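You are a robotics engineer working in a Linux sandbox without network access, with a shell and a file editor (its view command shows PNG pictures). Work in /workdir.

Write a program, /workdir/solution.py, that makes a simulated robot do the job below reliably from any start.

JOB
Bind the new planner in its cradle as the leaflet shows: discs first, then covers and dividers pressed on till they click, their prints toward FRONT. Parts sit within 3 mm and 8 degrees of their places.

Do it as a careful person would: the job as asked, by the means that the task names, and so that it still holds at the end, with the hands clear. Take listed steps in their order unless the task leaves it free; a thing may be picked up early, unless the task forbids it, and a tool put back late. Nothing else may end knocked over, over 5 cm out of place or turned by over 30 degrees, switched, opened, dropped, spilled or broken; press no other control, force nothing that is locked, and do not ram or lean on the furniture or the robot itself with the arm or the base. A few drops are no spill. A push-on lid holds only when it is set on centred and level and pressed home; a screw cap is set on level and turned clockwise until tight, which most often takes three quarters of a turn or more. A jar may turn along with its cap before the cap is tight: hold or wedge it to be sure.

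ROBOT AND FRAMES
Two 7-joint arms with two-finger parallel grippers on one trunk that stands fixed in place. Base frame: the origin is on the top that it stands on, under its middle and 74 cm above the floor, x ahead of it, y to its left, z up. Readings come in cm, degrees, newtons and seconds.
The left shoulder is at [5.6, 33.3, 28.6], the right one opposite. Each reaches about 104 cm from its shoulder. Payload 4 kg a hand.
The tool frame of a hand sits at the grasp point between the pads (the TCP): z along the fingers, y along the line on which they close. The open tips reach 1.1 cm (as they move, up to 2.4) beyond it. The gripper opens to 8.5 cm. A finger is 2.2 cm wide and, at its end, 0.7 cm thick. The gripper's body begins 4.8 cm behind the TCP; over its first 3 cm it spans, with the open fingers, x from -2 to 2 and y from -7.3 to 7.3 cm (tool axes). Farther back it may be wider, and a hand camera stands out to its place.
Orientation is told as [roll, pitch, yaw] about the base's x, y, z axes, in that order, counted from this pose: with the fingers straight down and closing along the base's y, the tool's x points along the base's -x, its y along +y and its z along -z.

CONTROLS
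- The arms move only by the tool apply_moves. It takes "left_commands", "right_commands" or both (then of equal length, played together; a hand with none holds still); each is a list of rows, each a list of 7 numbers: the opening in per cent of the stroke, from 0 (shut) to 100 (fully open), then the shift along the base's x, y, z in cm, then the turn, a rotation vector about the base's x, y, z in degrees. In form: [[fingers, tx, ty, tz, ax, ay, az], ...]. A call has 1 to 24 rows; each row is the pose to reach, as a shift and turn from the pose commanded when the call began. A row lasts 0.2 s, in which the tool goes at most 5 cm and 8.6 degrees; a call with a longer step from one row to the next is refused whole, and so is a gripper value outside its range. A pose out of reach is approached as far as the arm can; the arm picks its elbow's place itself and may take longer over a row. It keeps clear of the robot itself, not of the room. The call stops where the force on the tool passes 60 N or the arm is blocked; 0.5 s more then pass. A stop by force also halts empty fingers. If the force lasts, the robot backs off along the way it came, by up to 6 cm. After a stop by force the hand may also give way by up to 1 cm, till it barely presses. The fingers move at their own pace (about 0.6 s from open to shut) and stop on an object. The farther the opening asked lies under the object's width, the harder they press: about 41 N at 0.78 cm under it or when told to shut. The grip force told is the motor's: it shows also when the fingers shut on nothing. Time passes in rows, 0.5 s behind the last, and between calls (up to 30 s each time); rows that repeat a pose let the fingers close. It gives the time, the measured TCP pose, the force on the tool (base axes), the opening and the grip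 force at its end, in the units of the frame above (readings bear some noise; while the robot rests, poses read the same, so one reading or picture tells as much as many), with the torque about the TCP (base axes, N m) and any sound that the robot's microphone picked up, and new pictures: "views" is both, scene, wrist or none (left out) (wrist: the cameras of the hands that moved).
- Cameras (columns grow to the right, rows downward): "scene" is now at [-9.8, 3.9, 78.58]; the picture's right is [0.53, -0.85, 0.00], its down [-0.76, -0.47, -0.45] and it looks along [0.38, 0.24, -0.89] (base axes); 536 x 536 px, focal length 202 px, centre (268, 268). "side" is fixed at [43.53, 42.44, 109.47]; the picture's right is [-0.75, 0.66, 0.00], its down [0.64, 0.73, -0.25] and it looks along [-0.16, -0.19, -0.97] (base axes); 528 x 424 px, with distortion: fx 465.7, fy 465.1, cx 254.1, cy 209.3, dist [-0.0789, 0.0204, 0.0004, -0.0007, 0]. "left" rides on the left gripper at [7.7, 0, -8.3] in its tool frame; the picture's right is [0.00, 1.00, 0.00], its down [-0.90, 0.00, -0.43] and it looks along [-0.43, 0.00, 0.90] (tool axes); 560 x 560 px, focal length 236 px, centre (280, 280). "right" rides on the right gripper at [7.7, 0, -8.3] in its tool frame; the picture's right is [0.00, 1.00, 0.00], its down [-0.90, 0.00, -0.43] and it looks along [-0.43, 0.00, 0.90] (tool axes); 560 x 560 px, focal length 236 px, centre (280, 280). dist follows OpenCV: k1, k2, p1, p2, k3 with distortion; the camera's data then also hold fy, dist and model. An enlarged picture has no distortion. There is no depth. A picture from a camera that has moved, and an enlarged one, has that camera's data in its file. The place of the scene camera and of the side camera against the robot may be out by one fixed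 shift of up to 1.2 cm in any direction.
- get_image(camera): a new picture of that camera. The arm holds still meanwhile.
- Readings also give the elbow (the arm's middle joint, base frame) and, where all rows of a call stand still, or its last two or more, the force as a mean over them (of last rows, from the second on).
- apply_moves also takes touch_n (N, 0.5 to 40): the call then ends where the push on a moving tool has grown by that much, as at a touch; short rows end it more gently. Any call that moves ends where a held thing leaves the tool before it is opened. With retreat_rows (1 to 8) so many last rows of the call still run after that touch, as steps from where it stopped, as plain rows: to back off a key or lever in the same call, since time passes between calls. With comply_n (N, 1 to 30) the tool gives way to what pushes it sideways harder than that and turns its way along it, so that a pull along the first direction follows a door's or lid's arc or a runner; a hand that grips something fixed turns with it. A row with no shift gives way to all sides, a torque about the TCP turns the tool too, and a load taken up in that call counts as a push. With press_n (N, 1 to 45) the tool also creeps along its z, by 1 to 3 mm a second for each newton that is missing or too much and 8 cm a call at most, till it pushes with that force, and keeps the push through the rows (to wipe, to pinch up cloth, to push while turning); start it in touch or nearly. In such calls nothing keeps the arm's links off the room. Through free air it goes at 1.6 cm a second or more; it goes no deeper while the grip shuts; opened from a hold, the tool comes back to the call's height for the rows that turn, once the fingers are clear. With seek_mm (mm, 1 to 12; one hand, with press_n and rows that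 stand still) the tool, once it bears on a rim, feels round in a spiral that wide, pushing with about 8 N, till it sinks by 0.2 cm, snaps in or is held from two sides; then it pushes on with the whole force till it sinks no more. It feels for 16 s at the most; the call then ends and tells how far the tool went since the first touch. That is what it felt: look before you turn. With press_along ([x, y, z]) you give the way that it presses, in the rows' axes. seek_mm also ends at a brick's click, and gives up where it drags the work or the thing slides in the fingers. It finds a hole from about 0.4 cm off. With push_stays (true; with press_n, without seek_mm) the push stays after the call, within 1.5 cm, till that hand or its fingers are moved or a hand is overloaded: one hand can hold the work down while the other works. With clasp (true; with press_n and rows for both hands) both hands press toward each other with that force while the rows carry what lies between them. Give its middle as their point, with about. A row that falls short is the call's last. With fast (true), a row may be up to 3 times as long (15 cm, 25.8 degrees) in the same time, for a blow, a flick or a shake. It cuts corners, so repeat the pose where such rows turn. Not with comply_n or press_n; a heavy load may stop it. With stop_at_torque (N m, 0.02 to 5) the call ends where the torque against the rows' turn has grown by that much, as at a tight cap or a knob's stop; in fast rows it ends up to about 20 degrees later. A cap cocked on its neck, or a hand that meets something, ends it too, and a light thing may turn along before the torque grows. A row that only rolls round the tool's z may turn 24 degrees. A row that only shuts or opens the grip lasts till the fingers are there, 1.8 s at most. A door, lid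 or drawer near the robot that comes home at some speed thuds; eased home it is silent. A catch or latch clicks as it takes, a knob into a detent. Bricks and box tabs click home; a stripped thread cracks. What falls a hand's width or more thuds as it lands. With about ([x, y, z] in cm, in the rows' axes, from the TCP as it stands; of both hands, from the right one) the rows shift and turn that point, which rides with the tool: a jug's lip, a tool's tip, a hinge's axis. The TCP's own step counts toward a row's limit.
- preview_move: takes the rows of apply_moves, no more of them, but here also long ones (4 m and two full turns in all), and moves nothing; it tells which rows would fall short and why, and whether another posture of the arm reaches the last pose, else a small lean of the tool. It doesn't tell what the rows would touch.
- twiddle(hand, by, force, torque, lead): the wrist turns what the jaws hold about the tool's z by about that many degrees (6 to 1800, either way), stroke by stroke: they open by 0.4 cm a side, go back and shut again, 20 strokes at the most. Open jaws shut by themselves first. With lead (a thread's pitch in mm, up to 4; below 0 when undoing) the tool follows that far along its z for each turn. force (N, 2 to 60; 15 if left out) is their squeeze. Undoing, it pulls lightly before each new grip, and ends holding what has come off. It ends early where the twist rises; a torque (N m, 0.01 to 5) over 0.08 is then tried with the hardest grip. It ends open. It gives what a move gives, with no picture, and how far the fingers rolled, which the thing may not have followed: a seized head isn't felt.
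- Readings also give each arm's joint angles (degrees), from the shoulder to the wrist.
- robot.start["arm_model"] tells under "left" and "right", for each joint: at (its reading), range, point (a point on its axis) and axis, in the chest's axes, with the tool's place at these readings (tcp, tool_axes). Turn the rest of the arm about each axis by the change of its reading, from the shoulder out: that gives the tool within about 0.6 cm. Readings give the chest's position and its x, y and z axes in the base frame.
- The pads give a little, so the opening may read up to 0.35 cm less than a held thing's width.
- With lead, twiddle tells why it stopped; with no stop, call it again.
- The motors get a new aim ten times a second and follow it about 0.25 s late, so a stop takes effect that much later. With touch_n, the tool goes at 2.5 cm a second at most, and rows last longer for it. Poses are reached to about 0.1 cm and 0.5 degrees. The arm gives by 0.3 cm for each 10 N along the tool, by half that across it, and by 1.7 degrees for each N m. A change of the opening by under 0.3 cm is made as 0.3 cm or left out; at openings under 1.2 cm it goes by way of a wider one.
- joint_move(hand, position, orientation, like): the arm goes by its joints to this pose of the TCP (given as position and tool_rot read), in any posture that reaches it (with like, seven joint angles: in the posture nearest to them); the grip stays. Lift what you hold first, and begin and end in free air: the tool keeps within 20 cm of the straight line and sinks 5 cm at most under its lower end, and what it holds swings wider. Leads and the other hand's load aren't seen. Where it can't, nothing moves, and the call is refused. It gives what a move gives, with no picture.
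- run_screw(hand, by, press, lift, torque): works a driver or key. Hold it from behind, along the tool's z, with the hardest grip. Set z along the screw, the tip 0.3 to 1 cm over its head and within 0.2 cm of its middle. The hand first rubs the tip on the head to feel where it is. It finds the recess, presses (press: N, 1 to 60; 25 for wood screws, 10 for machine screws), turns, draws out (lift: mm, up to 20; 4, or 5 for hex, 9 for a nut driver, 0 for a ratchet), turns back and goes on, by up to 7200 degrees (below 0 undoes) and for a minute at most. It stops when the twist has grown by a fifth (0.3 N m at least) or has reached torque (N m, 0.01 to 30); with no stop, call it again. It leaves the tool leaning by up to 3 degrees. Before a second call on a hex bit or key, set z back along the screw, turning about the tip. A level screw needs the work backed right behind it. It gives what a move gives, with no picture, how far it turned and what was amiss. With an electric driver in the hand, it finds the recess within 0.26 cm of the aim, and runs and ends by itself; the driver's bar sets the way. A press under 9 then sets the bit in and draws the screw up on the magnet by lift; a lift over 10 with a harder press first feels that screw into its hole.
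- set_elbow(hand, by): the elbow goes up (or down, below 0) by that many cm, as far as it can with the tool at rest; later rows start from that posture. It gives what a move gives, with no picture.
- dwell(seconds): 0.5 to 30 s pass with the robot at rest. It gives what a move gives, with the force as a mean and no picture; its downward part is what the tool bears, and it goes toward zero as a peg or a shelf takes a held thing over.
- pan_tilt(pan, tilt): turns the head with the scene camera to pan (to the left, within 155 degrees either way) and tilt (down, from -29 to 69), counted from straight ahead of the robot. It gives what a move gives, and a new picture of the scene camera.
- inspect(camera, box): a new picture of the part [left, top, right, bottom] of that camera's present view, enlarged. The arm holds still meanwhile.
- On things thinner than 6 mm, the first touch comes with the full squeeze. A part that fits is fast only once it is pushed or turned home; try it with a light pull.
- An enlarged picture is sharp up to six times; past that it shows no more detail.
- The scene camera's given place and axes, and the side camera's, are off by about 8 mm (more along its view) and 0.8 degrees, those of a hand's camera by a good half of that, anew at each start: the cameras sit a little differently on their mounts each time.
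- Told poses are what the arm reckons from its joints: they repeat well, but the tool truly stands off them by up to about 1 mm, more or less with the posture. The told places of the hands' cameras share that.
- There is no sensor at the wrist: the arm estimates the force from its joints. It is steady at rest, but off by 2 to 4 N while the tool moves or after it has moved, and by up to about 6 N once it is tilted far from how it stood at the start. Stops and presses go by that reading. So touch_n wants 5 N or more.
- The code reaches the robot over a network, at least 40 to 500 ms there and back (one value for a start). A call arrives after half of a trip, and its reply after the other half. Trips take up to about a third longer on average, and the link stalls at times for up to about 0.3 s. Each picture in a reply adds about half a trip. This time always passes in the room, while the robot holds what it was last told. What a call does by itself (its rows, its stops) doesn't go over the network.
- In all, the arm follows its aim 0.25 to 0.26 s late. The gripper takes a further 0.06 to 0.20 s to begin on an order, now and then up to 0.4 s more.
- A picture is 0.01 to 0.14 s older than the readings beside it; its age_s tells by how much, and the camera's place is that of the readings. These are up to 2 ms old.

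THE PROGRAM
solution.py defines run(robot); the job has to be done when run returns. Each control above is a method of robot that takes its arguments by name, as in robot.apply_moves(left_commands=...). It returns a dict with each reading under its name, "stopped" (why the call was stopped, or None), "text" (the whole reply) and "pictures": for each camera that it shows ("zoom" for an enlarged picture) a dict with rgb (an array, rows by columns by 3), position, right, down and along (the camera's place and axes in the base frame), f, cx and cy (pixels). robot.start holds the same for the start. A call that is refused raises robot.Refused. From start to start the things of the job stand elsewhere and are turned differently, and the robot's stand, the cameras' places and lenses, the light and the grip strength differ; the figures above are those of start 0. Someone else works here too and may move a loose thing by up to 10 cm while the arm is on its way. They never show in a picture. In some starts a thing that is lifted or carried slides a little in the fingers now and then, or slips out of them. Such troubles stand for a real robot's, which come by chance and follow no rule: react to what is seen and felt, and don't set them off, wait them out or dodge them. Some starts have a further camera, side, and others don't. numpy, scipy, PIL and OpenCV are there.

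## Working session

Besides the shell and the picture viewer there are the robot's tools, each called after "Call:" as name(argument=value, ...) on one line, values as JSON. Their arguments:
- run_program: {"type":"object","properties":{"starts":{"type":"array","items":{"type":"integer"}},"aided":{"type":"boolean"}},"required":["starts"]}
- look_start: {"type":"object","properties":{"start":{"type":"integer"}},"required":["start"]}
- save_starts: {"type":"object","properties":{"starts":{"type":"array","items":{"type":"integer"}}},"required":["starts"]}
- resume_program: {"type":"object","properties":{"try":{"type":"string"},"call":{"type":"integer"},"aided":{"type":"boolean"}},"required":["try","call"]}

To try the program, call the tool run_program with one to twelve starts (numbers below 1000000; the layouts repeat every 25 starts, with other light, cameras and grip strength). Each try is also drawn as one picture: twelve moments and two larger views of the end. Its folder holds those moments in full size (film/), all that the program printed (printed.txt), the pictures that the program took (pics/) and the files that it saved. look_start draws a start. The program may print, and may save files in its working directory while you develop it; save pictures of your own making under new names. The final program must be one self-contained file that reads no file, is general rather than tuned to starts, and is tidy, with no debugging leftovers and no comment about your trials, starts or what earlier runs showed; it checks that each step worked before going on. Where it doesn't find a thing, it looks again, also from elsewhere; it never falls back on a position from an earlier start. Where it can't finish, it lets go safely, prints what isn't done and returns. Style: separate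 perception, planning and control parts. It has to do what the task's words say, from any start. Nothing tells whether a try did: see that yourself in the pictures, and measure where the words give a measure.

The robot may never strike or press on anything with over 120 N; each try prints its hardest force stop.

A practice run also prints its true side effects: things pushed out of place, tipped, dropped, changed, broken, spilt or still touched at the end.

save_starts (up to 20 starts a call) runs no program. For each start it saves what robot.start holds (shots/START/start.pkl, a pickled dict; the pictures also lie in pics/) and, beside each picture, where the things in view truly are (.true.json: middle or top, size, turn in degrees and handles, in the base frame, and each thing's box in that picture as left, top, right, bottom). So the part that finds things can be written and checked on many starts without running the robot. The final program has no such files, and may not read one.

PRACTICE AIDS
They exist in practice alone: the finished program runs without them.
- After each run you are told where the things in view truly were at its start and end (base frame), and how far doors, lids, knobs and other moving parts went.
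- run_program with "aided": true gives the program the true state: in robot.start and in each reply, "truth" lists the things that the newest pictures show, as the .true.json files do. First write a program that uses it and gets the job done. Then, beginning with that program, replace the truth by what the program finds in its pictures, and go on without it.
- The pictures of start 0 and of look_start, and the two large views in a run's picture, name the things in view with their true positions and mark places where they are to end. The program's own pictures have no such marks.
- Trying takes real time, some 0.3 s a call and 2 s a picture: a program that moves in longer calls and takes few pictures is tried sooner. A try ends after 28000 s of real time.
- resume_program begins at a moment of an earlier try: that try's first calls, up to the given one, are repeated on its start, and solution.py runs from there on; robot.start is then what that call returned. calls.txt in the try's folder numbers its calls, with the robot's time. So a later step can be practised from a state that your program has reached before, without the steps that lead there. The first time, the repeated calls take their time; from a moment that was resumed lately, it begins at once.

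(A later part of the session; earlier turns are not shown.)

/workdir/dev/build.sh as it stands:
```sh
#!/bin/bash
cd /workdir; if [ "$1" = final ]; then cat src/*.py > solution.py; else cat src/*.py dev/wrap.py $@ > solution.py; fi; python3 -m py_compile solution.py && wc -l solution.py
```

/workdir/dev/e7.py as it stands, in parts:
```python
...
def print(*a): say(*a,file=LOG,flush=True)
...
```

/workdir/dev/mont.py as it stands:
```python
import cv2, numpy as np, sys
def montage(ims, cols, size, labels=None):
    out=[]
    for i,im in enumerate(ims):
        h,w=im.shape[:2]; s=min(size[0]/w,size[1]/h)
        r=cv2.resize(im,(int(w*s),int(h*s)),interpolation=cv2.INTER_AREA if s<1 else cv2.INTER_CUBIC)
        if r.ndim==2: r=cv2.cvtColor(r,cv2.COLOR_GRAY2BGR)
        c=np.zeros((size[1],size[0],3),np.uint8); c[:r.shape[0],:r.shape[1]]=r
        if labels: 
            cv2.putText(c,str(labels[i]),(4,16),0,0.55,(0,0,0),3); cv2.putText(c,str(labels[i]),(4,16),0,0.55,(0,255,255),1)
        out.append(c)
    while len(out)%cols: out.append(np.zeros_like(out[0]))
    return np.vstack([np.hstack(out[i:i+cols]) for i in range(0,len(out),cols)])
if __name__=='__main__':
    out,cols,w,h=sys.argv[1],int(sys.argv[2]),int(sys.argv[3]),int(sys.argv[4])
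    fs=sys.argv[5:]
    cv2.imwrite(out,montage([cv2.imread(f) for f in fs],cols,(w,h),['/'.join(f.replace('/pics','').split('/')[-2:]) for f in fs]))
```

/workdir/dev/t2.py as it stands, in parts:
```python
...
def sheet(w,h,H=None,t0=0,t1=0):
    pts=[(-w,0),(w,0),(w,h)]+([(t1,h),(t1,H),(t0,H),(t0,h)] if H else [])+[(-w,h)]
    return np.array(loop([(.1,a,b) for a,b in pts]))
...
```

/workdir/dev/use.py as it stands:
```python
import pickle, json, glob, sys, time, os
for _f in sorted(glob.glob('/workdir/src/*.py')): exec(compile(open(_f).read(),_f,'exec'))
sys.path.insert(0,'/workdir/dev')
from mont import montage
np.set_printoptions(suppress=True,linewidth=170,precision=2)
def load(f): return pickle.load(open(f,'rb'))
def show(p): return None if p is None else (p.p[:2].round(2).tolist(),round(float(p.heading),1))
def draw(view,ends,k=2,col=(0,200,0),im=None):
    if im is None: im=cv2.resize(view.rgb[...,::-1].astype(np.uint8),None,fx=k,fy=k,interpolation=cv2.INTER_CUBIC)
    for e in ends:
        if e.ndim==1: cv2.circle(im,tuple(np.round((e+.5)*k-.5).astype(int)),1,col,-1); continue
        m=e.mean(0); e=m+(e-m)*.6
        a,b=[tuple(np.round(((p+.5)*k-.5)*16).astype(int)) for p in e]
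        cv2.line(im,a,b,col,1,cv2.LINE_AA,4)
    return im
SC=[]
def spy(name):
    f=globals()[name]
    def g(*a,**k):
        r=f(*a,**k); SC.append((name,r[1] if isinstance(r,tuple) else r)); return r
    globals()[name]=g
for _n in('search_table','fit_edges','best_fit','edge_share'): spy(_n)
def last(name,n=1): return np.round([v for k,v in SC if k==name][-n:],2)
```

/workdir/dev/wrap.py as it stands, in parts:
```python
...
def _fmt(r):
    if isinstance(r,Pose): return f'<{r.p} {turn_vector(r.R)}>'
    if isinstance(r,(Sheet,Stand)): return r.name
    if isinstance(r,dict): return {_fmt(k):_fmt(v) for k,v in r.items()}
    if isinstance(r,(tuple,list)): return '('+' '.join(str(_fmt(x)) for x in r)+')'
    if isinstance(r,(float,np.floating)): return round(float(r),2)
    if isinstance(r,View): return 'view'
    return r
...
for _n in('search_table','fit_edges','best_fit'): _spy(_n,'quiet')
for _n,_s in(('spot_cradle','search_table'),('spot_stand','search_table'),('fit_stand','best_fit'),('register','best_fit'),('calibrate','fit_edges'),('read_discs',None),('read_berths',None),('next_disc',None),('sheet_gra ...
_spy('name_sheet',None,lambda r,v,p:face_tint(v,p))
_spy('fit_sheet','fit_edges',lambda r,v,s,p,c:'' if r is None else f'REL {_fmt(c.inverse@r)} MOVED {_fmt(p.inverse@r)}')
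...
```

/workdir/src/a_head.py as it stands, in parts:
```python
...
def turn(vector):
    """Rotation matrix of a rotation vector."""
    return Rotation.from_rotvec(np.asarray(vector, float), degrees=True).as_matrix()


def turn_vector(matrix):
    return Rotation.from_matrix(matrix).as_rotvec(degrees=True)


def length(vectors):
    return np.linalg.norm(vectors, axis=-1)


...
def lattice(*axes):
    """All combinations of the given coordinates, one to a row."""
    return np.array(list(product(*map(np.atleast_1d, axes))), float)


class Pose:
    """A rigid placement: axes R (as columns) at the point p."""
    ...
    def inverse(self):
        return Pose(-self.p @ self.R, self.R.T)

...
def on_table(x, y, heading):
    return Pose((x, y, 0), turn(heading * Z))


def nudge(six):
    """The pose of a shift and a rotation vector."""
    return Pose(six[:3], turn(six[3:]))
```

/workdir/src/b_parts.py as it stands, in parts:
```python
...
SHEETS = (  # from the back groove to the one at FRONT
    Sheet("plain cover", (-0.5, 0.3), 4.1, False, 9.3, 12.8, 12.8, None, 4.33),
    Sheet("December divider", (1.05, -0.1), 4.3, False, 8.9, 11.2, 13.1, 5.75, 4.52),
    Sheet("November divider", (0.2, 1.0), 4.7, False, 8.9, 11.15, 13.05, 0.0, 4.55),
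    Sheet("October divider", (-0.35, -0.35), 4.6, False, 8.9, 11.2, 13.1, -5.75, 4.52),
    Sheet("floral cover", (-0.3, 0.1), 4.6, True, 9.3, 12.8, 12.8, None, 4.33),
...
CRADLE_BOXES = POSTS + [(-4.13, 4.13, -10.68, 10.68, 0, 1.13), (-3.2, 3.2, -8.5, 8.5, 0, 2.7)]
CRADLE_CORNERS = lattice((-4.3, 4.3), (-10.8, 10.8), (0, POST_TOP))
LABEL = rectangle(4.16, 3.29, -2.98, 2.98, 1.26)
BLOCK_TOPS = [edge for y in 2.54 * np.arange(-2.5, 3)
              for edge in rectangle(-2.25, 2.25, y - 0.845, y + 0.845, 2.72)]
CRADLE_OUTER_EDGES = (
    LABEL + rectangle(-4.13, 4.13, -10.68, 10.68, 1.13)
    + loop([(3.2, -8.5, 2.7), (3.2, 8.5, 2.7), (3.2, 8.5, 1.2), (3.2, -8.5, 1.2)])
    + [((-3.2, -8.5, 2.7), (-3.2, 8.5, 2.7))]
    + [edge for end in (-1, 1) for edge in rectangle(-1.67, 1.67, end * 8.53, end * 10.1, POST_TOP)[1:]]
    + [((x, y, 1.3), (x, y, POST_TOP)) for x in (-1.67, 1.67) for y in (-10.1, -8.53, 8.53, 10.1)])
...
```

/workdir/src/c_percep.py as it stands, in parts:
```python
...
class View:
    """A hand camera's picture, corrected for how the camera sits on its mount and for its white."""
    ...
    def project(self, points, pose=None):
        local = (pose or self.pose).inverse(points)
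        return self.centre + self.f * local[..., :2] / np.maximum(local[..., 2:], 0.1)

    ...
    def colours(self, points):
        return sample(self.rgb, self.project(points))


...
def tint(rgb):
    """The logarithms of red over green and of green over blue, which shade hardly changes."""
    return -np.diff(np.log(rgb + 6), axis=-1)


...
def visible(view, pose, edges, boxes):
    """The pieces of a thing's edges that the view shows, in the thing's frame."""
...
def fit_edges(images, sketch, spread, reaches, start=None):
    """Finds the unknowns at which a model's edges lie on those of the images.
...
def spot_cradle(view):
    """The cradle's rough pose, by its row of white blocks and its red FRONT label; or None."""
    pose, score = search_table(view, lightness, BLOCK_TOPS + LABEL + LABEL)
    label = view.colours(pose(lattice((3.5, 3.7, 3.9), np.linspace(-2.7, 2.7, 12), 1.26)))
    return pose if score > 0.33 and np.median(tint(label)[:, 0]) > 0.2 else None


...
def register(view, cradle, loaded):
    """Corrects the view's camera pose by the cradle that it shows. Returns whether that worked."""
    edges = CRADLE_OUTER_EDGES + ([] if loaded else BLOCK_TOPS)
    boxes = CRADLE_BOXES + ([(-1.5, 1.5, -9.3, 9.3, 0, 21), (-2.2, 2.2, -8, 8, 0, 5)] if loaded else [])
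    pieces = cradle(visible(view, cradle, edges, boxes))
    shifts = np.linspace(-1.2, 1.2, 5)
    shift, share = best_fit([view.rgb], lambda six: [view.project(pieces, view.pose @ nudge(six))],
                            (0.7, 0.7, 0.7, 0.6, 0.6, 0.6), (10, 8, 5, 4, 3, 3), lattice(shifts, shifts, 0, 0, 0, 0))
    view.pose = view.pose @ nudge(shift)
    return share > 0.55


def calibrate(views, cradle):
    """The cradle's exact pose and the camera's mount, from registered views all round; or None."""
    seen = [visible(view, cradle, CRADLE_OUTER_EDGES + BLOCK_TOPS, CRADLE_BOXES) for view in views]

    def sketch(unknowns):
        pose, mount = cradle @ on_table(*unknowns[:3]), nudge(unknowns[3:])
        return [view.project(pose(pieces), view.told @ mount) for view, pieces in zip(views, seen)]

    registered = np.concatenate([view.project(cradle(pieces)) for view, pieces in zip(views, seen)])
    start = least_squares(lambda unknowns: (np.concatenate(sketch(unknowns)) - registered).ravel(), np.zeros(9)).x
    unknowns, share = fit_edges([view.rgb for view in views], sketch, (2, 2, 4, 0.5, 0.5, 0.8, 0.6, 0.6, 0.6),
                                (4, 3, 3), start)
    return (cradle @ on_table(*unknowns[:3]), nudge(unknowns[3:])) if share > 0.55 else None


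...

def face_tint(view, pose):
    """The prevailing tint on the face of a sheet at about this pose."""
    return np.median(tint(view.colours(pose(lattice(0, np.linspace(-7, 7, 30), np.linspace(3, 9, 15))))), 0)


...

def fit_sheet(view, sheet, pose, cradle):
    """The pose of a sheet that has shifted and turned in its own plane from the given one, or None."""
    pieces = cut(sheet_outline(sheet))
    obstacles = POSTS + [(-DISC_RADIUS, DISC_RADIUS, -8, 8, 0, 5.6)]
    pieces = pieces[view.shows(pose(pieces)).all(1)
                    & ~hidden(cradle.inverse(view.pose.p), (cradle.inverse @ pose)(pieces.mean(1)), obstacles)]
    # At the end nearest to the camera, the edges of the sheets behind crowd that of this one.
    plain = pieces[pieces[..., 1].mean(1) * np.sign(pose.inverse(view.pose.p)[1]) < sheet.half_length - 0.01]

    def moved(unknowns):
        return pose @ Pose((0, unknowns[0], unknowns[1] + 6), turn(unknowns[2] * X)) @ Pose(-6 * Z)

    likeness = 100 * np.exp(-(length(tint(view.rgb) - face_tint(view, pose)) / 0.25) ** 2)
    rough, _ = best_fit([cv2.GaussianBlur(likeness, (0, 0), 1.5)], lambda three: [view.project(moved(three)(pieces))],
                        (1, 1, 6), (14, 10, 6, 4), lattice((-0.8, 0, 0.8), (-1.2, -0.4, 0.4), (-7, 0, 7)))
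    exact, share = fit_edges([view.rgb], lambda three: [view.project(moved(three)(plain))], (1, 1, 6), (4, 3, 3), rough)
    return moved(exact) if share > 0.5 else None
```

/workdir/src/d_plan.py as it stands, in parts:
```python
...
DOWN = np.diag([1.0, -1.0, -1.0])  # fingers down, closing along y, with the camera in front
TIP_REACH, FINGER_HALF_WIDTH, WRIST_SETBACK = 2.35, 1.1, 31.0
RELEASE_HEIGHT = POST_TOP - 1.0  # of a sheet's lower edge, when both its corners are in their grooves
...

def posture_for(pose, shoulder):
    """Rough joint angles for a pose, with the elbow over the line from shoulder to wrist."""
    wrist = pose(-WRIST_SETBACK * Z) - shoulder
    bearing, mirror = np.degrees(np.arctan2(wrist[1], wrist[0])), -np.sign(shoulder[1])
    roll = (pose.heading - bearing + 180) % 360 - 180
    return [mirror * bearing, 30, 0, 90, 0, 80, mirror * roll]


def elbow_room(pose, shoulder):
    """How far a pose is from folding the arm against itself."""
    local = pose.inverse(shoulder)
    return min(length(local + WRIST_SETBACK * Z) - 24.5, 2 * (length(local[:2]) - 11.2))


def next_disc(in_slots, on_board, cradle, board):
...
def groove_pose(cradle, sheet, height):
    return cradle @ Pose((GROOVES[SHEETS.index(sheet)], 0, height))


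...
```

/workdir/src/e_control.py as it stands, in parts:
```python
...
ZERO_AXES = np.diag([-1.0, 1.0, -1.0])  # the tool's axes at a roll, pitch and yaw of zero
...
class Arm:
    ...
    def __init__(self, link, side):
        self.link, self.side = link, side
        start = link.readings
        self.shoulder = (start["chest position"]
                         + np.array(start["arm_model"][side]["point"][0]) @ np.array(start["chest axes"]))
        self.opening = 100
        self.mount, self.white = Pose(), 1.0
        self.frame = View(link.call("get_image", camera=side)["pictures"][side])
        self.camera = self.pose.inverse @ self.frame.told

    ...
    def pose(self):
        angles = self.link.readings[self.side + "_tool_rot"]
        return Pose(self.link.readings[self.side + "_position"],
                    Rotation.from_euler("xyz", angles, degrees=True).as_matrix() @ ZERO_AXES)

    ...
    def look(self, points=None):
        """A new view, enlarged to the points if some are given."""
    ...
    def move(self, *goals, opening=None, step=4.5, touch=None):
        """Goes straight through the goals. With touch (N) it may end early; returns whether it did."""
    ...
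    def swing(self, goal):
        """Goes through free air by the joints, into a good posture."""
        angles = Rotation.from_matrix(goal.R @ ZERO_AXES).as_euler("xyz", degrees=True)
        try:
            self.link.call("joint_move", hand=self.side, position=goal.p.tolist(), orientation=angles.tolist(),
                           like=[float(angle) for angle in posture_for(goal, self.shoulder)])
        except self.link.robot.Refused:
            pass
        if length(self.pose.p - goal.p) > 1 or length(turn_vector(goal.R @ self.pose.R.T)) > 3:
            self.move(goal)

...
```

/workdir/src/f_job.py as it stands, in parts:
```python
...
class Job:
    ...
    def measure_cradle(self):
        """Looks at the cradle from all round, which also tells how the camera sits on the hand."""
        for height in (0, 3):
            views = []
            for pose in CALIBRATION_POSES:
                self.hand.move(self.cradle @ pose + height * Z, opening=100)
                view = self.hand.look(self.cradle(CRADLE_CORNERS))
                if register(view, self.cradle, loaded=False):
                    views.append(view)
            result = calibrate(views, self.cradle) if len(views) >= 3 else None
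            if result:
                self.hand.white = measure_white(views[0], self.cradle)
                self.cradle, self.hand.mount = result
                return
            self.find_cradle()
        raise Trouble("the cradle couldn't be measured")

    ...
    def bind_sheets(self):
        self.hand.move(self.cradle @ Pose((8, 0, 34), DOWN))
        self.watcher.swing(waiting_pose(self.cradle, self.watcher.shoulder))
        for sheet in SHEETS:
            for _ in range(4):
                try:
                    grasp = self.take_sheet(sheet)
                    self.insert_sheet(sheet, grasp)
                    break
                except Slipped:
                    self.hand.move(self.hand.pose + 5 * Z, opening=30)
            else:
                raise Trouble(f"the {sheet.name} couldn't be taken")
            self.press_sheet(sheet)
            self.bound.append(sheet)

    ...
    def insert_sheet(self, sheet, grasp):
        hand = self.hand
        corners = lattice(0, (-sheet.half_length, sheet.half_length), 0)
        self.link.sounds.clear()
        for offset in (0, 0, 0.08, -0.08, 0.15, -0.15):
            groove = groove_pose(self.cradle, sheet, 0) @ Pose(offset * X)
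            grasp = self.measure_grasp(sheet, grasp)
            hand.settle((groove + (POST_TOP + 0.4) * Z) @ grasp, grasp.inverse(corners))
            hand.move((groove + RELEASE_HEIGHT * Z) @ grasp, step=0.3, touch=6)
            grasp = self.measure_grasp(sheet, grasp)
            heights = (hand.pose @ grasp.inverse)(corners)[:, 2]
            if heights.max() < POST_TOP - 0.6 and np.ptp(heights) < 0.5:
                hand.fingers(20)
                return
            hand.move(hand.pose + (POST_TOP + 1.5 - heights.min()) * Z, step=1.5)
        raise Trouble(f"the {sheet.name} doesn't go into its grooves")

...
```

View /workdir/dev/m.png

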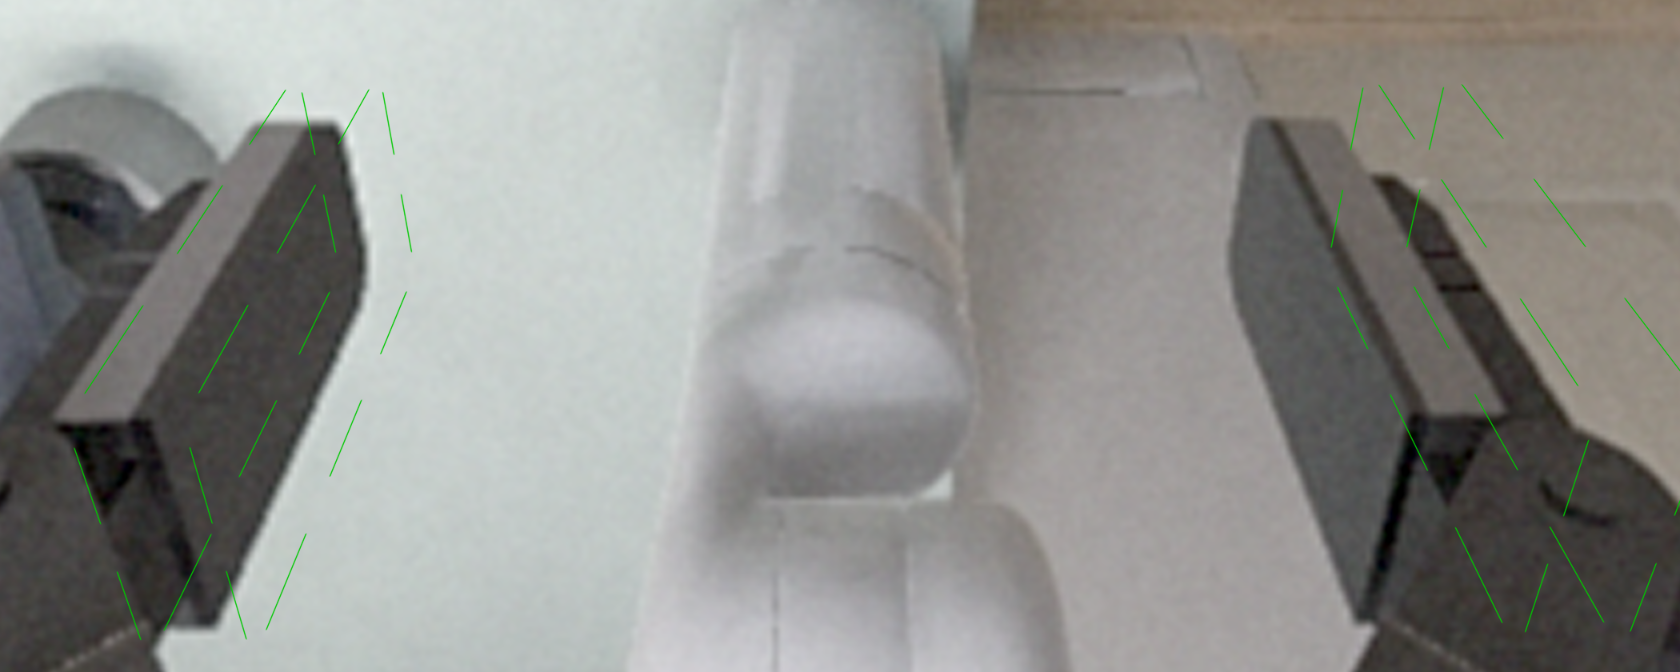

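```bash
cd /workdir && cat > dev/t5.py <<'EOF'
exec(open('/workdir/dev/use.py').read())
CAM=Pose([7.7,0,-8.3],Rotation.from_matrix(np.array([[0,1,0],[-.9033,0,-.429],[-.429,0,.9033]]).T).as_matrix())
cs=[]
for s in range(25):
    d=load(f'shots/{s}/start.pkl')
    for h in('left','right'):
        c=Pose(d[h+'_position'],Rotation.from_euler('xyz',d[h+'_tool_rot'],degrees=True).as_matrix()@ZERO_AXES).inverse@View(d['pictures'][h]).told
        cs.append(np.r_[c.p,turn_vector(CAM.R.T@c.R),d['pictures'][h]['f']])
print(np.mean(cs,0),np.std(cs,0)); CAM=Pose(np.mean(cs,0)[:3],CAM.R@turn(np.mean(cs,0)[3:6]))
def pads(y=4.26,z=1.1,w=1.1,t=.75):
    E=[]
    for s in(-1,1):
        P=[(-w,s*y,-2.4),(-w,s*y,z),(w,s*y,z),(w,s*(y+t),z),(w,s*(y+t),.4)]
        for a,b,n in zip(P,P[1:],(8,6,3,1)):
            q=np.linspace(a,b,n+1); E+=list(zip(q,q[1:]))
    return np.array(E)
for s in (0,1,6,8,13,16):
    d=f'runs/010_start{s}/'
    v=View(load(d+'survey_w.pkl')); C=spot_cradle(v)
    V=[View(load(d+f'cal{i}.pkl')) for i in range(5)]
    ok=[register(x,C,False) for x in V]; C1,m=calibrate(V,C); print(s,'all  ',show(C1),m.p,turn_vector(m.R))
    x,q=fit_edges([v.rgb],lambda x:[v.project(nudge([0,x[4],0,0,0,x[5]])(pads(*(np.array([4.26,1.1,1.1,.75])+x[:4]))),CAM@m)],(.2,.2,.2,.2,.3,1),(5,3,3,3)); print('   pads',x,round(q,2))
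    for name,W in(('roll3',V[:3]),('roll+lean',V[:4])):
        seen=[visible(w,C,CRADLE_OUTER_EDGES+BLOCK_TOPS,CRADLE_BOXES) for w in W]
        def sk(x):
            P=C1@on_table(*x[:3])+x[9]*Z; mm=m@nudge(x[3:9])
            return [w.project(P(p),w.told@mm) for w,p in zip(W,seen)]+[v.project(pads(4.26+x[10],1.1+x[11]),CAM@mm)]*6
        x,q=fit_edges([w.rgb for w in W]+[v.rgb]*6,sk,(2,2,4,.5,.5,.8,.6,.6,.6,.1,.1,.1),(3,3,3)); mm=m@nudge(x[3:9])
        print('  ',name,show(C1@on_table(*x[:3])),mm.p,turn_vector(mm.R),x[9:],round(q,2))
EOF
python3 dev/t5.py
```

```text
[  7.69   0.01  -8.31  -0.08   0.01  -0.01 236.3 ] [0.05 0.05 0.03 0.06 0.06 0.06 0.  ]
0 all   ([18.03, 22.99], 0.2) [ 0.19 -0.23 -0.13] [-0.53  0.41 -0.45]
   pads [-0.06 -0.2  -0.16  0.03 -0.04  0.01] 0.98
   roll3 ([18.02, 23.0], 0.2) [ 0.26 -0.2  -0.12] [-0.48  0.28 -0.43] [-0.05  0.01 -0.05] 0.88
   roll+lean ([18.03, 22.99], 0.3) [ 0.23 -0.22 -0.14] [-0.53  0.37 -0.57] [ 0.    0.01 -0.06] 0.88
1 all   ([18.09, 32.89], 0.2) [-0.31  0.38 -0.06] [0.05 0.15 0.24]
   pads [-0.06 -0.19 -0.14  0.06 -0.04 -0.05] 0.98
   roll3 ([18.09, 32.89], 0.1) [-0.25  0.35 -0.03] [0.03 0.02 0.29] [-0.04  0.02 -0.04] 0.8
   roll+lean ([18.09, 32.88], 0.3) [-0.29  0.34 -0.06] [-0.02  0.13  0.14] [ 0.    0.02 -0.04] 0.84
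6 all   ([17.87, -31.99], 0.0) [-0.34  0.19 -1.21] [0.41 0.25 0.08]
   pads [-0.04 -0.27 -0.15  0.03 -0.07  0.21] 0.98
   roll3 ([17.86, -32.0], 0.0) [-0.23  0.19 -1.15] [ 0.45  0.08 -0.02] [-0.08  0.02 -0.08] 0.89
   roll+lean ([17.87, -32.02], 0.3) [-0.29  0.13 -1.18] [ 0.32  0.23 -0.26] [-0.01  0.04 -0.06] 0.85
8 all   ([17.97, 33.01], 0.0) [ 0.19  0.27 -1.11] [ 0.08  0.14 -0.01]
   pads [-0.07 -0.25 -0.14  0.02  0.03 -0.09] 0.98
   roll3 ([17.96, 33.01], 0.0) [ 0.15  0.23 -1.1 ] [0.01 0.2  0.03] [-0.05  0.01 -0.05] 0.84
   roll+lean ([17.96, 33.02], -0.1) [ 0.17  0.2  -1.09] [-0.03  0.17  0.09] [-0.04  0.02 -0.02] 0.87
13 all   ([18.02, -31.91], 0.3) [-0.63 -0.07 -0.32] [ 0.4   0.65 -0.26]
   pads [-0.07 -0.23 -0.16  0.02 -0.04 -0.17] 0.98
   roll3 ([18.01, -31.89], 0.0) [-0.56 -0.09 -0.32] [ 0.37  0.49 -0.07] [-0.04  0.01 -0.04] 0.81
   roll+lean ([18.02, -31.91], 0.3) [-0.62 -0.1  -0.3 ] [ 0.34  0.63 -0.31] [-0.02  0.02 -0.02] 0.8
16 all   ([18.0, -26.96], -0.0) [-0.09  0.09  0.54] [-0.05 -0.12  0.66]
   pads [-0.05 -0.17 -0.14  0.06  0.08 -0.19] 0.99
   roll3 ([18.0, -26.96], -0.1) [-0.21  0.12  0.57] [0.03 0.09 0.78] [-0.03  0.   -0.03] 0.81
   roll+lean ([18.01, -26.94], -0.3) [-0.18  0.1   0.53] [-0.05 -0.    0.93] [ 0.02  0.02 -0.04] 0.82
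```

```bash
cd /workdir && python3 - <<'EOF'
import re
def sub(f,a,b):
    s=open(f).read(); assert a in s,(f,a); open(f,'w').write(s.replace(a,b))
s=open('src/d_plan.py').read()
a=s.index('def posture_for'); b=s.index('def elbow_room')
s=s[:a]+'''def posture_for(pose, shoulder):
    """The joint angles for a pose with the elbow straight over the line from shoulder to wrist."""
    wrist = pose(-WRIST_SETBACK * Z) - shoulder
    bend = np.arccos(np.clip((wrist @ wrist - UPPER_ARM ** 2 - FOREARM ** 2) / (2 * UPPER_ARM * FOREARM), -1, 1))
    lift = (np.arctan2(length(wrist[:2]), wrist[2])
            - np.arctan2(FOREARM * np.sin(bend), UPPER_ARM + FOREARM * np.cos(bend)))
    bearing, lift, bend = np.degrees([np.arctan2(wrist[1], wrist[0]), lift, bend])
    forearm = turn(bearing * Z) @ turn((lift + bend) * Y)
    twist, flex, roll = Rotation.from_matrix(forearm.T @ pose.R @ turn(180 * Z)).as_euler("ZYZ", degrees=True)
    mirror = -np.sign(shoulder[1])
    return np.array([mirror * bearing, lift, 0, bend, -mirror * twist, flex, -mirror * roll])


'''+s[b:]
s=s.replace("TIP_REACH, FINGER_HALF_WIDTH, WRIST_SETBACK = 2.35, 1.1, 31.0","UPPER_ARM, FOREARM, WRIST_SETBACK = 42.1, 31.4, 31.0\nTIP_REACH, FINGER_HALF_WIDTH = 2.35, 1.1")
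open('src/d_plan.py','w').write(s)
sub('src/e_control.py','''        start = link.readings
        self.shoulder = (start["chest position"]
                         + np.array(start["arm_model"][side]["point"][0]) @ np.array(start["chest axes"]))
''','''        chest = Pose(link.readings["chest position"], np.transpose(link.readings["chest axes"]))
        joints = chest(link.readings["arm_model"][side]["point"])
        self.shoulder = np.array([*joints[0, :2], joints[1, 2]])
''')
sub('src/e_control.py','like=[float(angle) for angle in posture_for(goal, self.shoulder)]','like=posture_for(goal, self.shoulder).tolist()')
sub('src/f_job.py','self.hand.move(self.cradle @ pose + height * Z, opening=100)','self.hand.swing(self.cradle @ pose + height * Z)')
sub('src/f_job.py','self.hand.move(self.cradle @ Pose((8, 0, 34), DOWN))','self.hand.swing(self.cradle @ Pose((8, 0, 34), DOWN))')
s=open('src/c_percep.py').read()
a=s.index('def face_tint'); b=s.index('def fit_sheet')
s=s[:a]+'''def face_look(view, pose):
    """The prevailing tint on the face of a sheet at about this pose, and how much it varies."""
    tints = tint(view.colours(pose(lattice(0, np.linspace(-7, 7, 30), np.linspace(3, 9, 15)))))
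    return np.median(tints, 0), tints[:, 0].std()


def name_sheet(view, pose):
    """The sheet whose print the view shows at about this pose."""
    face_tint, variation = face_look(view, pose)
    return min(SHEETS, key=lambda sheet: length(face_tint - sheet.tint) + 0.4 * (sheet.patterned != (variation > 0.18)))


'''+s[b:]
s=s.replace("tint(view.rgb) - face_tint(view, pose)","tint(view.rgb) - face_look(view, pose)[0]")
s=s.replace('''def calibrate(''','''def refit_cradle(view, cradle):
    """The cradle's pose as the arm reckons it in its present posture, or None."""
    pieces = visible(view, cradle, CRADLE_OUTER_EDGES, CRADLE_BOXES + CRADLE_LOAD)
    shift, share = fit_edges([view.rgb], lambda four: [view.project((cradle @ on_table(*four[:3]) + four[3] * Z)(pieces))],
                             (0.2, 0.2, 0.4, 0.1), (5, 4, 3, 3))
    return cradle @ on_table(*shift[:3]) if share > 0.55 else None


def calibrate(''')
s=s.replace("([(-1.5, 1.5, -9.3, 9.3, 0, 21), (-2.2, 2.2, -8, 8, 0, 5)] if loaded else [])","(CRADLE_LOAD if loaded else [])")
open('src/c_percep.py','w').write(s)
sub('src/b_parts.py','CRADLE_CORNERS =','CRADLE_LOAD = [(-1.5, 1.5, -9.3, 9.3, 0, 17.5), (-2.2, 2.2, -8, 8, 0, 4.5)]\nCRADLE_CORNERS =')
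sub('src/f_job.py','''            groove = groove_pose(self.cradle, sheet, 0) @ Pose(offset * X)
''','''            self.cradle = refit_cradle(hand.look(self.cradle(CRADLE_CORNERS)), self.cradle) or self.cradle
            groove = groove_pose(self.cradle, sheet, 0) @ Pose(offset * X)
''')
sub('dev/wrap.py',"face_tint(v,p)","_fmt(face_look(v,p))")
sub('dev/wrap.py',"('calibrate','fit_edges'),","('calibrate','fit_edges'),('refit_cradle','fit_edges'),")
EOF
cat > dev/ed.py <<'EOF'
def sub(f,a,b):
    s=open(f).read(); assert a in s,(f,a); open(f,'w').write(s.replace(a,b))
def between(f,a,b,new):
    s=open(f).read(); i=s.index(a); j=s.index(b,i) if b else len(s); open(f,'w').write(s[:i]+new+s[j:])
A,B,C,D,E,F=['/workdir/src/'+n+'.py' for n in('a_head','b_parts','c_percep','d_plan','e_control','f_job')]; W='/workdir/dev/wrap.py'
EOF
python3 - <<'EOF'
exec(open('/workdir/dev/use.py').read())
for p,r,sh in (([38.3, 8.82, 23.53],[0.0, -55.0, 144.9],-33),([38.33, -17.81, 23.51],[-0.2, -55.0, -144.8],33)):
    print(posture_for(Pose(p,Rotation.from_euler('xyz',r,degrees=True).as_matrix()@ZERO_AXES),np.array([6,sh,28.56])))
print('[27.0, 49.3, -0.1, 68.8, -46.4, 93.8, -51.5] [33.5, 56.0, -1.9, 54.3, -48.8, 93.6, -62.2]')
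EOF
dev/build.sh
```

```text
[ 27.15  49.28   0.    68.66 -46.6   93.91 -51.6 ]
[ 34.31  55.92   0.    54.3  -50.19  94.23 -61.77]
[27.0, 49.3, -0.1, 68.8, -46.4, 93.8, -51.5] [33.5, 56.0, -1.9, 54.3, -48.8, 93.6, -62.2]
937 solution.py
```

```bash
cd /workdir && ls runs | tail -3 && dev/build.sh
```

```text
010_start6
010_start8
011_start1
937 solution.py
```

Call:
run_program(starts=[1], aided=true)

```text
start 1: the program ran to its end; ended at 319 s after 212 calls; force stops 0; side effects: none; picture: runs/012_start1/film.png
truly, at the start (base frame, cm): binding cradle middle [18.0, 33.0, 3.6], turned 90.0 degrees; gold binding disc middle [24.9, 9.2, 3.0], turned -171.0 degrees; red binding disc middle [26.9, -4.2, 3.0], turned -171.0 degrees; gold binding disc middle [17.3, 5.7, 3.0], turned -171.0 degrees; red binding disc middle [18.0, 1.3, 3.0], turned -171.0 degrees; gold binding disc middle [26.2, 0.3, 3.0], turned -171.0 degrees; red binding disc middle [25.6, 4.7, 3.0], turned -171.0 degrees; gold binding disc middle [18.7, -3.1, 3.0], turned -171.0 degrees; plain cover middle [25.5, 65.7, 7.2], turned 121.0 degrees; december divider middle [18.2, 61.4, 7.4], turned 121.0 degrees; november divider middle [28.8, 67.6, 7.3], turned 121.0 degrees; october divider middle [14.3, 59.1, 7.4], turned 121.0 degrees; floral cover middle [21.9, 63.5, 7.2], turned 121.0 degrees; disc board middle [21.9, 1.9, 1.0], turned 99.0 degrees; cover rack middle [21.7, 63.4, 1.7], turned 121.0 degrees
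truly, at the end (base frame, cm): binding cradle middle [18.0, 32.9, 3.6], turned 90.0 degrees; gold binding disc middle [17.9, 25.3, 3.4], turned 0.0 degrees; red binding disc middle [18.1, 38.0, 3.4], turned -180.0 degrees; gold binding disc middle [17.9, 30.4, 3.4], turned -180.0 degrees; red binding disc middle [17.9, 32.9, 3.4], turned -180.0 degrees; gold binding disc middle [17.8, 40.6, 3.4], turned 0.0 degrees; red binding disc middle [18.1, 27.8, 3.4], turned -180.0 degrees; gold binding disc middle [18.0, 35.5, 3.4], turned -180.0 degrees; plain cover middle [16.8, 32.9, 10.7], turned 90.0 degrees; december divider middle [17.4, 32.9, 11.1], turned 90.0 degrees; november divider middle [18.0, 32.9, 11.1], turned 90.0 degrees; october divider middle [18.6, 33.0, 11.2], turned 90.0 degrees; floral cover middle [21.9, 63.5, 7.2], turned 121.0 degrees; disc board middle [21.9, 1.1, 1.0], turned 98.0 degrees; binding leaflet middle [-13.0, 31.9, 13.3], turned 80.0 degrees; cover rack middle [21.7, 63.5, 1.7], turned 121.0 degrees
Not done: the October divider didn't click
```

```bash
cd /workdir && grep -E "calibrate|fit_stand" runs/012_start1/log.txt | cut -c1-120; awk '/bind_sheets/{f=1} f' runs/012_start1/log.txt | grep -v -E "inspect|register True|fit_stand" | sed -E 's/\* fit_sheet <[^>]*>/* fit/; s/  +/ /g' | cut -c1-210 | tail -62
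```

```text
  * calibrate (<[18.11 32.86  0.  ] [0.   0.   0.24]> <[-0.25  0.43 -0.05] [0.19 0.09 0.21]>) 0.93 
  * fit_stand <[21.95  1.7   0.  ] [0.   0.   8.91]> 0.88 
  * fit_stand <[21.94  1.58  0.  ] [0.   0.   8.55]> 0.88 
  * fit_stand <[22.01  1.4   0.  ] [0.  0.  8.1]> 0.91 
  * fit_stand <[22.03  1.4   0.  ] [0.  0.  8.3]> 0.97 
  * fit_stand <[22.02  1.26  0.  ] [0.   0.   8.43]> 0.94 
  * fit_stand <[22.04  1.2   0.  ] [0.   0.   8.27]> 0.89 
  * fit_stand <[22.02  1.    0.  ] [0.  0.  8.3]> 0.92 
  * fit_stand <[21.83 63.4   0.  ] [ 0.   0.  30.8]> 0.94 
  * fit_stand <[21.82 63.37  0.  ] [ 0.    0.   30.73]> 0.84 
  * fit_stand <[21.85 63.42  0.  ] [ 0.    0.   30.83]> 0.95 
  * fit_stand <[21.83 63.36  0.  ] [ 0.   0.  30.9]> 0.91 
163 watch_sheet r 260.1 [38.5, 18.58, 23.39] [0.2, -55.1, 145.2] F [2.7, -1.2, 0.3] gap 8.53 q [ 31 58 -9 52 -44 92 -65]
 * fit 0.97 REL <[0.09 0.04 9.7 ] [ 0.41 -0.39 -0.05]> MOVED <[ 0. -0.13 0.02] [ 0.11 -0. -0. ]>
 * name_sheet November divider ([0.2 0.69] 0.01)
165 settle l 261.3 [17.99, 31.36, 21.43] [0.1, 14.6, -89.6] F [0.1, -0.3, 0.0] gap 0.25 q [ 54 -15 12 140 15 66 -140]
166 settle l 262.1 [18.12, 31.28, 21.37] [-0.2, 15.0, -89.7] F [-1.4, 1.2, -0.8] gap 0.25 q [ 54 -14 12 139 15 66 -140]
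167 insert_sheet l 263.4 [18.15, 31.29, 20.88] [-0.2, 14.9, -89.7] F [-1.2, -0.2, 0.6] gap 0.25 q [ 53 -14 12 140 15 65 -140] STOP stopped in row 4 (left hand): the force on the tool changed by as much as was a
 * fit 0.91 REL <[ 0.04 -0.07 7.07] [-0.44 0.19 0.01]> MOVED <[ 0. -0.06 -0.03] [-0.55 -0. 0. ]>
 * name_sheet November divider ([0.2 0.7] 0.01)
169 insert_sheet l 264.7 [18.11, 31.31, 22.62] [-0.2, 14.9, -89.7] F [-0.6, -0.5, -1.1] gap 0.25 q [ 53 -16 11 138 15 69 -140]
 * refit_cradle <[18.06 32.8 0. ] [0. 0. 0.35]> 0.91 
 * fit 0.96 REL <[-0.02 -0.06 8.8 ] [-0.48 0.19 0. ]> MOVED <[ 0. 0.02 -0.01] [-0.05 0. 0. ]>
 * name_sheet November divider ([0.2 0.69] 0.01)
172 settle l 265.9 [18.1, 31.24, 21.35] [-0.1, 15.4, -89.7] F [0.3, -0.3, -0.8] gap 0.25 q [ 53 -14 11 139 15 66 -141]
173 settle l 266.6 [18.1, 31.23, 21.45] [-0.1, 15.3, -89.7] F [0.6, 0.1, -1.1] gap 0.25 q [ 53 -14 11 139 15 66 -141]
174 settle l 267.4 [18.09, 31.25, 21.43] [0.4, 15.3, -89.6] F [1.0, 0.0, -0.9] gap 0.25 q [ 53 -15 10 140 15 66 -141]
175 settle l 268.2 [18.11, 31.24, 21.42] [-0.1, 15.3, -89.7] F [0.8, -0.4, -0.5] gap 0.25 q [ 53 -14 11 139 15 66 -140]
176 insert_sheet l 269.7 [18.02, 31.28, 19.94] [-0.1, 15.4, -89.8] F [-0.7, 0.5, -1.3] gap 0.25 q [ 53 -12 11 142 15 62 -141]
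 * fit 0.82 REL <[-0.08 -0.03 6.16] [-0.04 0.1 -0.12]> MOVED <[ 0. -0.07 0.03] [-0.06 -0. -0. ]>
 * name_sheet November divider ([0.19 0.69] 0.02)
178 insert_sheet l 271.4 [18.02, 31.27, 19.96] [-0.1, 15.4, -89.8] F [-0.6, 0.6, -1.1] gap 1.67 q [ 53 -12 11 142 15 62 -141]
179 press_sheet l 272.1 [18.02, 31.23, 22.0] [-0.1, 15.3, -89.8] F [-0.7, 0.0, 0.1] gap 1.67 q [ 52 -15 10 138 15 68 -140]
 * fit 0.83 REL <[ 0. -0.09 4.74] [-0.14 -0. -0. ]> MOVED <[ 0. -0.09 0.19] [-0.14 -0. -0. ]>
 * name_sheet November divider ([0.19 0.68] 0.02)
 * sheet_grasp <[ 0. -1.61 15.6 ] [-119.27 -119.27 -15.7 ]> 
181 press_sheet l 273.7 [18.08, 31.21, 21.62] [-0.2, 15.4, -89.8] F [-0.8, -1.0, 0.7] gap 0.0 q [ 52 -14 10 139 15 67 -140]
182 press_sheet l 276.1 [18.12, 31.19, 20.1] [0.4, 15.3, -89.1] F [0.1, 0.1, 1.8] gap 0.0 q [ 52 -13 10 141 15 62 -142] STOP stopped in row 9 (left hand): the force on the tool changed by as much as was asked; 
183 press_sheet l 276.9 [18.02, 31.21, 21.6] [-0.2, 14.4, -89.8] F [0.4, 1.4, -0.3] gap 0.0 q [ 51 -15 10 139 14 66 -139]
 * fit 0.87 REL <[ 0. -0.08 4.6 ] [-0.01 -0. 0. ]> MOVED <[ 0. -0.08 0.05] [-0.01 -0. 0. ]>
 * name_sheet November divider ([0.19 0.67] 0.02)
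185 press_sheet l 278.1 [22.09, 31.24, 28.2] [-0.2, 15.0, -89.9] F [-0.3, -0.2, -0.4] gap 0.0 q [ 49 -15 13 126 16 79 -131]
186 take_sheet r 280.1 [42.63, -11.55, 26.6] [-0.3, -55.0, 145.3] F [3.1, 2.0, 1.4] gap 8.53 q [ 4 45 -6 72 -32 105 -41]
187 measure_stand l 283.0 [28.66, 67.57, 35.97] [0.2, -9.8, -148.9] F [-0.5, -0.2, -0.3] gap 0.0 q [ 84 -50 79 74 49 118 -21]
 * sheet_grasp <[ 0. -4.87 13.63] [-125.76 -125.76 -3.29]> 
189 take_sheet l 286.2 [17.12, 54.75, 18.46] [0.0, 2.7, -59.1] F [0.0, -0.6, -0.1] gap 2.6 q [ 37 -20 82 133 29 53 -95]
190 take_sheet l 288.6 [17.14, 54.83, 14.4] [0.2, 3.0, -59.2] F [0.2, -0.3, -0.4] gap 2.6 q [ 51 -20 99 138 35 43 -99]
191 take_sheet l 290.0 [17.16, 54.94, 14.38] [-0.2, 3.3, -59.2] F [0.3, 0.0, -0.9] gap 0.25 q [ 52 -20 100 138 35 43 -99]
192 take_sheet l 293.7 [23.12, 27.98, 30.05] [0.4, 2.7, -89.5] F [-0.2, -1.1, -0.1] gap 0.25 q [ 31 -17 7 122 5 76 -116]
193 take_sheet l 295.2 [18.76, 27.97, 23.22] [-0.2, 3.4, -89.7] F [-1.8, -0.1, -1.2] gap 0.25 q [ 33 -19 3 136 4 65 -122]
 * refit_cradle <[18.05 32.82 0. ] [0. 0. 0.28]> 0.92 
195 watch_sheet r 298.0 [38.61, 18.43, 23.58] [0.0, -55.1, 145.2] F [2.6, -0.9, 0.4] gap 8.53 q [ 31 58 -10 52 -43 92 -66]
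 * fit 0.99 REL <[ 0.64 -0.02 9.68] [0.15 0.2 0.03]> MOVED <[ 0. -0.14 0.06] [-0.25 -0. 0. ]>
 * name_sheet October divider ([-0.21 -0.31] 0.02)
197 settle l 299.3 [18.72, 27.99, 21.26] [0.0, 2.9, -89.6] F [0.2, -1.6, -0.4] gap 0.25 q [ 32 -17 4 139 4 60 -121]
198 settle l 300.0 [18.71, 27.99, 21.14] [0.1, 3.4, -89.6] F [1.4, -1.2, 0.3] gap 0.25 q [ 32 -17 3 139 4 59 -122]
199 insert_sheet l 301.6 [18.75, 28.02, 19.76] [-0.2, 3.2, -89.7] F [-1.6, -2.6, -1.1] gap 0.25 q [ 32 -15 4 141 4 56 -121]
 * fit 0.84 REL <[ 0.63 -0.06 6.19] [-0.16 0.1 -0.08]> MOVED <[ 0. -0.04 -0. ] [-0.11 0. -0. ]>
 * name_sheet October divider ([-0.22 -0.3 ] 0.02)
201 insert_sheet l 303.1 [18.78, 28.1, 19.78] [-0.1, 3.2, -89.7] F [-1.4, -0.7, -0.9] gap 1.67 q [ 32 -15 4 141 4 56 -121]
202 press_sheet l 303.8 [18.74, 28.11, 21.77] [-0.1, 3.1, -89.7] F [-2.3, -0.1, -0.4] gap 1.67 q [ 32 -18 3 138 4 61 -121]
 * fit 0.94 REL <[ 0.64 -0.07 4.75] [-0.01 -0. 0. ]> MOVED <[ 0. -0.07 0.23] [-0.01 -0. 0. ]>
 * name_sheet October divider ([-0.22 -0.3 ] 0.02)
 * sheet_grasp <[ 0. -7. 15.55] [-124.19 -124.19 -6.51]> 
204 press_sheet l 305.4 [18.73, 25.8, 21.59] [0.0, 6.0, -89.7] F [-0.8, -0.3, -1.2] gap 0.0 q [ 33 -14 -4 136 4 61 -130]
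205 press_sheet l 307.7 [18.82, 25.7, 20.1] [0.1, 5.7, -89.7] F [-0.5, -0.8, 2.5] gap 0.0 q [ 33 -12 -5 139 4 57 -130] STOP stopped in row 9 (left hand): the force on the tool changed by as much as was asked; t
206 press_sheet l 308.4 [18.62, 25.96, 21.51] [-0.2, 6.2, -89.8] F [-0.5, -0.3, -0.6] gap 0.0 q [ 32 -14 -5 137 4 61 -129]
207 press_sheet l 310.9 [18.73, 25.72, 20.09] [-0.1, 5.8, -89.8] F [-0.1, -0.6, 1.3] gap 0.0 q [ 32 -12 -5 139 4 57 -130] STOP stopped in row 9 (left hand): the force on the tool changed by as much as was asked
208 press_sheet l 311.6 [18.63, 25.92, 21.48] [0.1, 6.5, -89.7] F [-0.5, -1.4, -1.1] gap 0.0 q [ 32 -13 -6 137 4 61 -130]
209 press_sheet l 314.4 [18.93, 25.52, 20.06] [-0.1, 5.4, -90.0] F [-1.9, -1.2, 4.0] gap 0.0 q [ 31 -12 -6 138 4 56 -129] STOP stopped in row 11 (left hand): the force on the tool changed by as much as was aske
210 press_sheet l 315.2 [18.64, 25.97, 21.51] [0.1, 6.2, -89.4] F [-2.0, 0.4, 0.0] gap 0.0 q [ 31 -14 -6 137 4 61 -129]
211 press_sheet l 318.1 [18.99, 25.51, 20.06] [0.4, 5.2, -90.1] F [-1.8, -2.4, 4.3] gap 0.0 q [ 30 -12 -6 139 4 56 -128] STOP stopped in row 12 (left hand): the force on the tool changed by as much as was asked
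212 press_sheet l 318.8 [18.69, 25.95, 21.49] [0.1, 6.3, -89.7] F [-0.4, -1.0, -0.2] gap 0.0 q [ 30 -14 -7 137 4 61 -129]
END ['gold', 'red', 'gold', 'red', 'gold', 'red', 'gold'] ['plain cover', 'December divider', 'November divider'] 318.8
```

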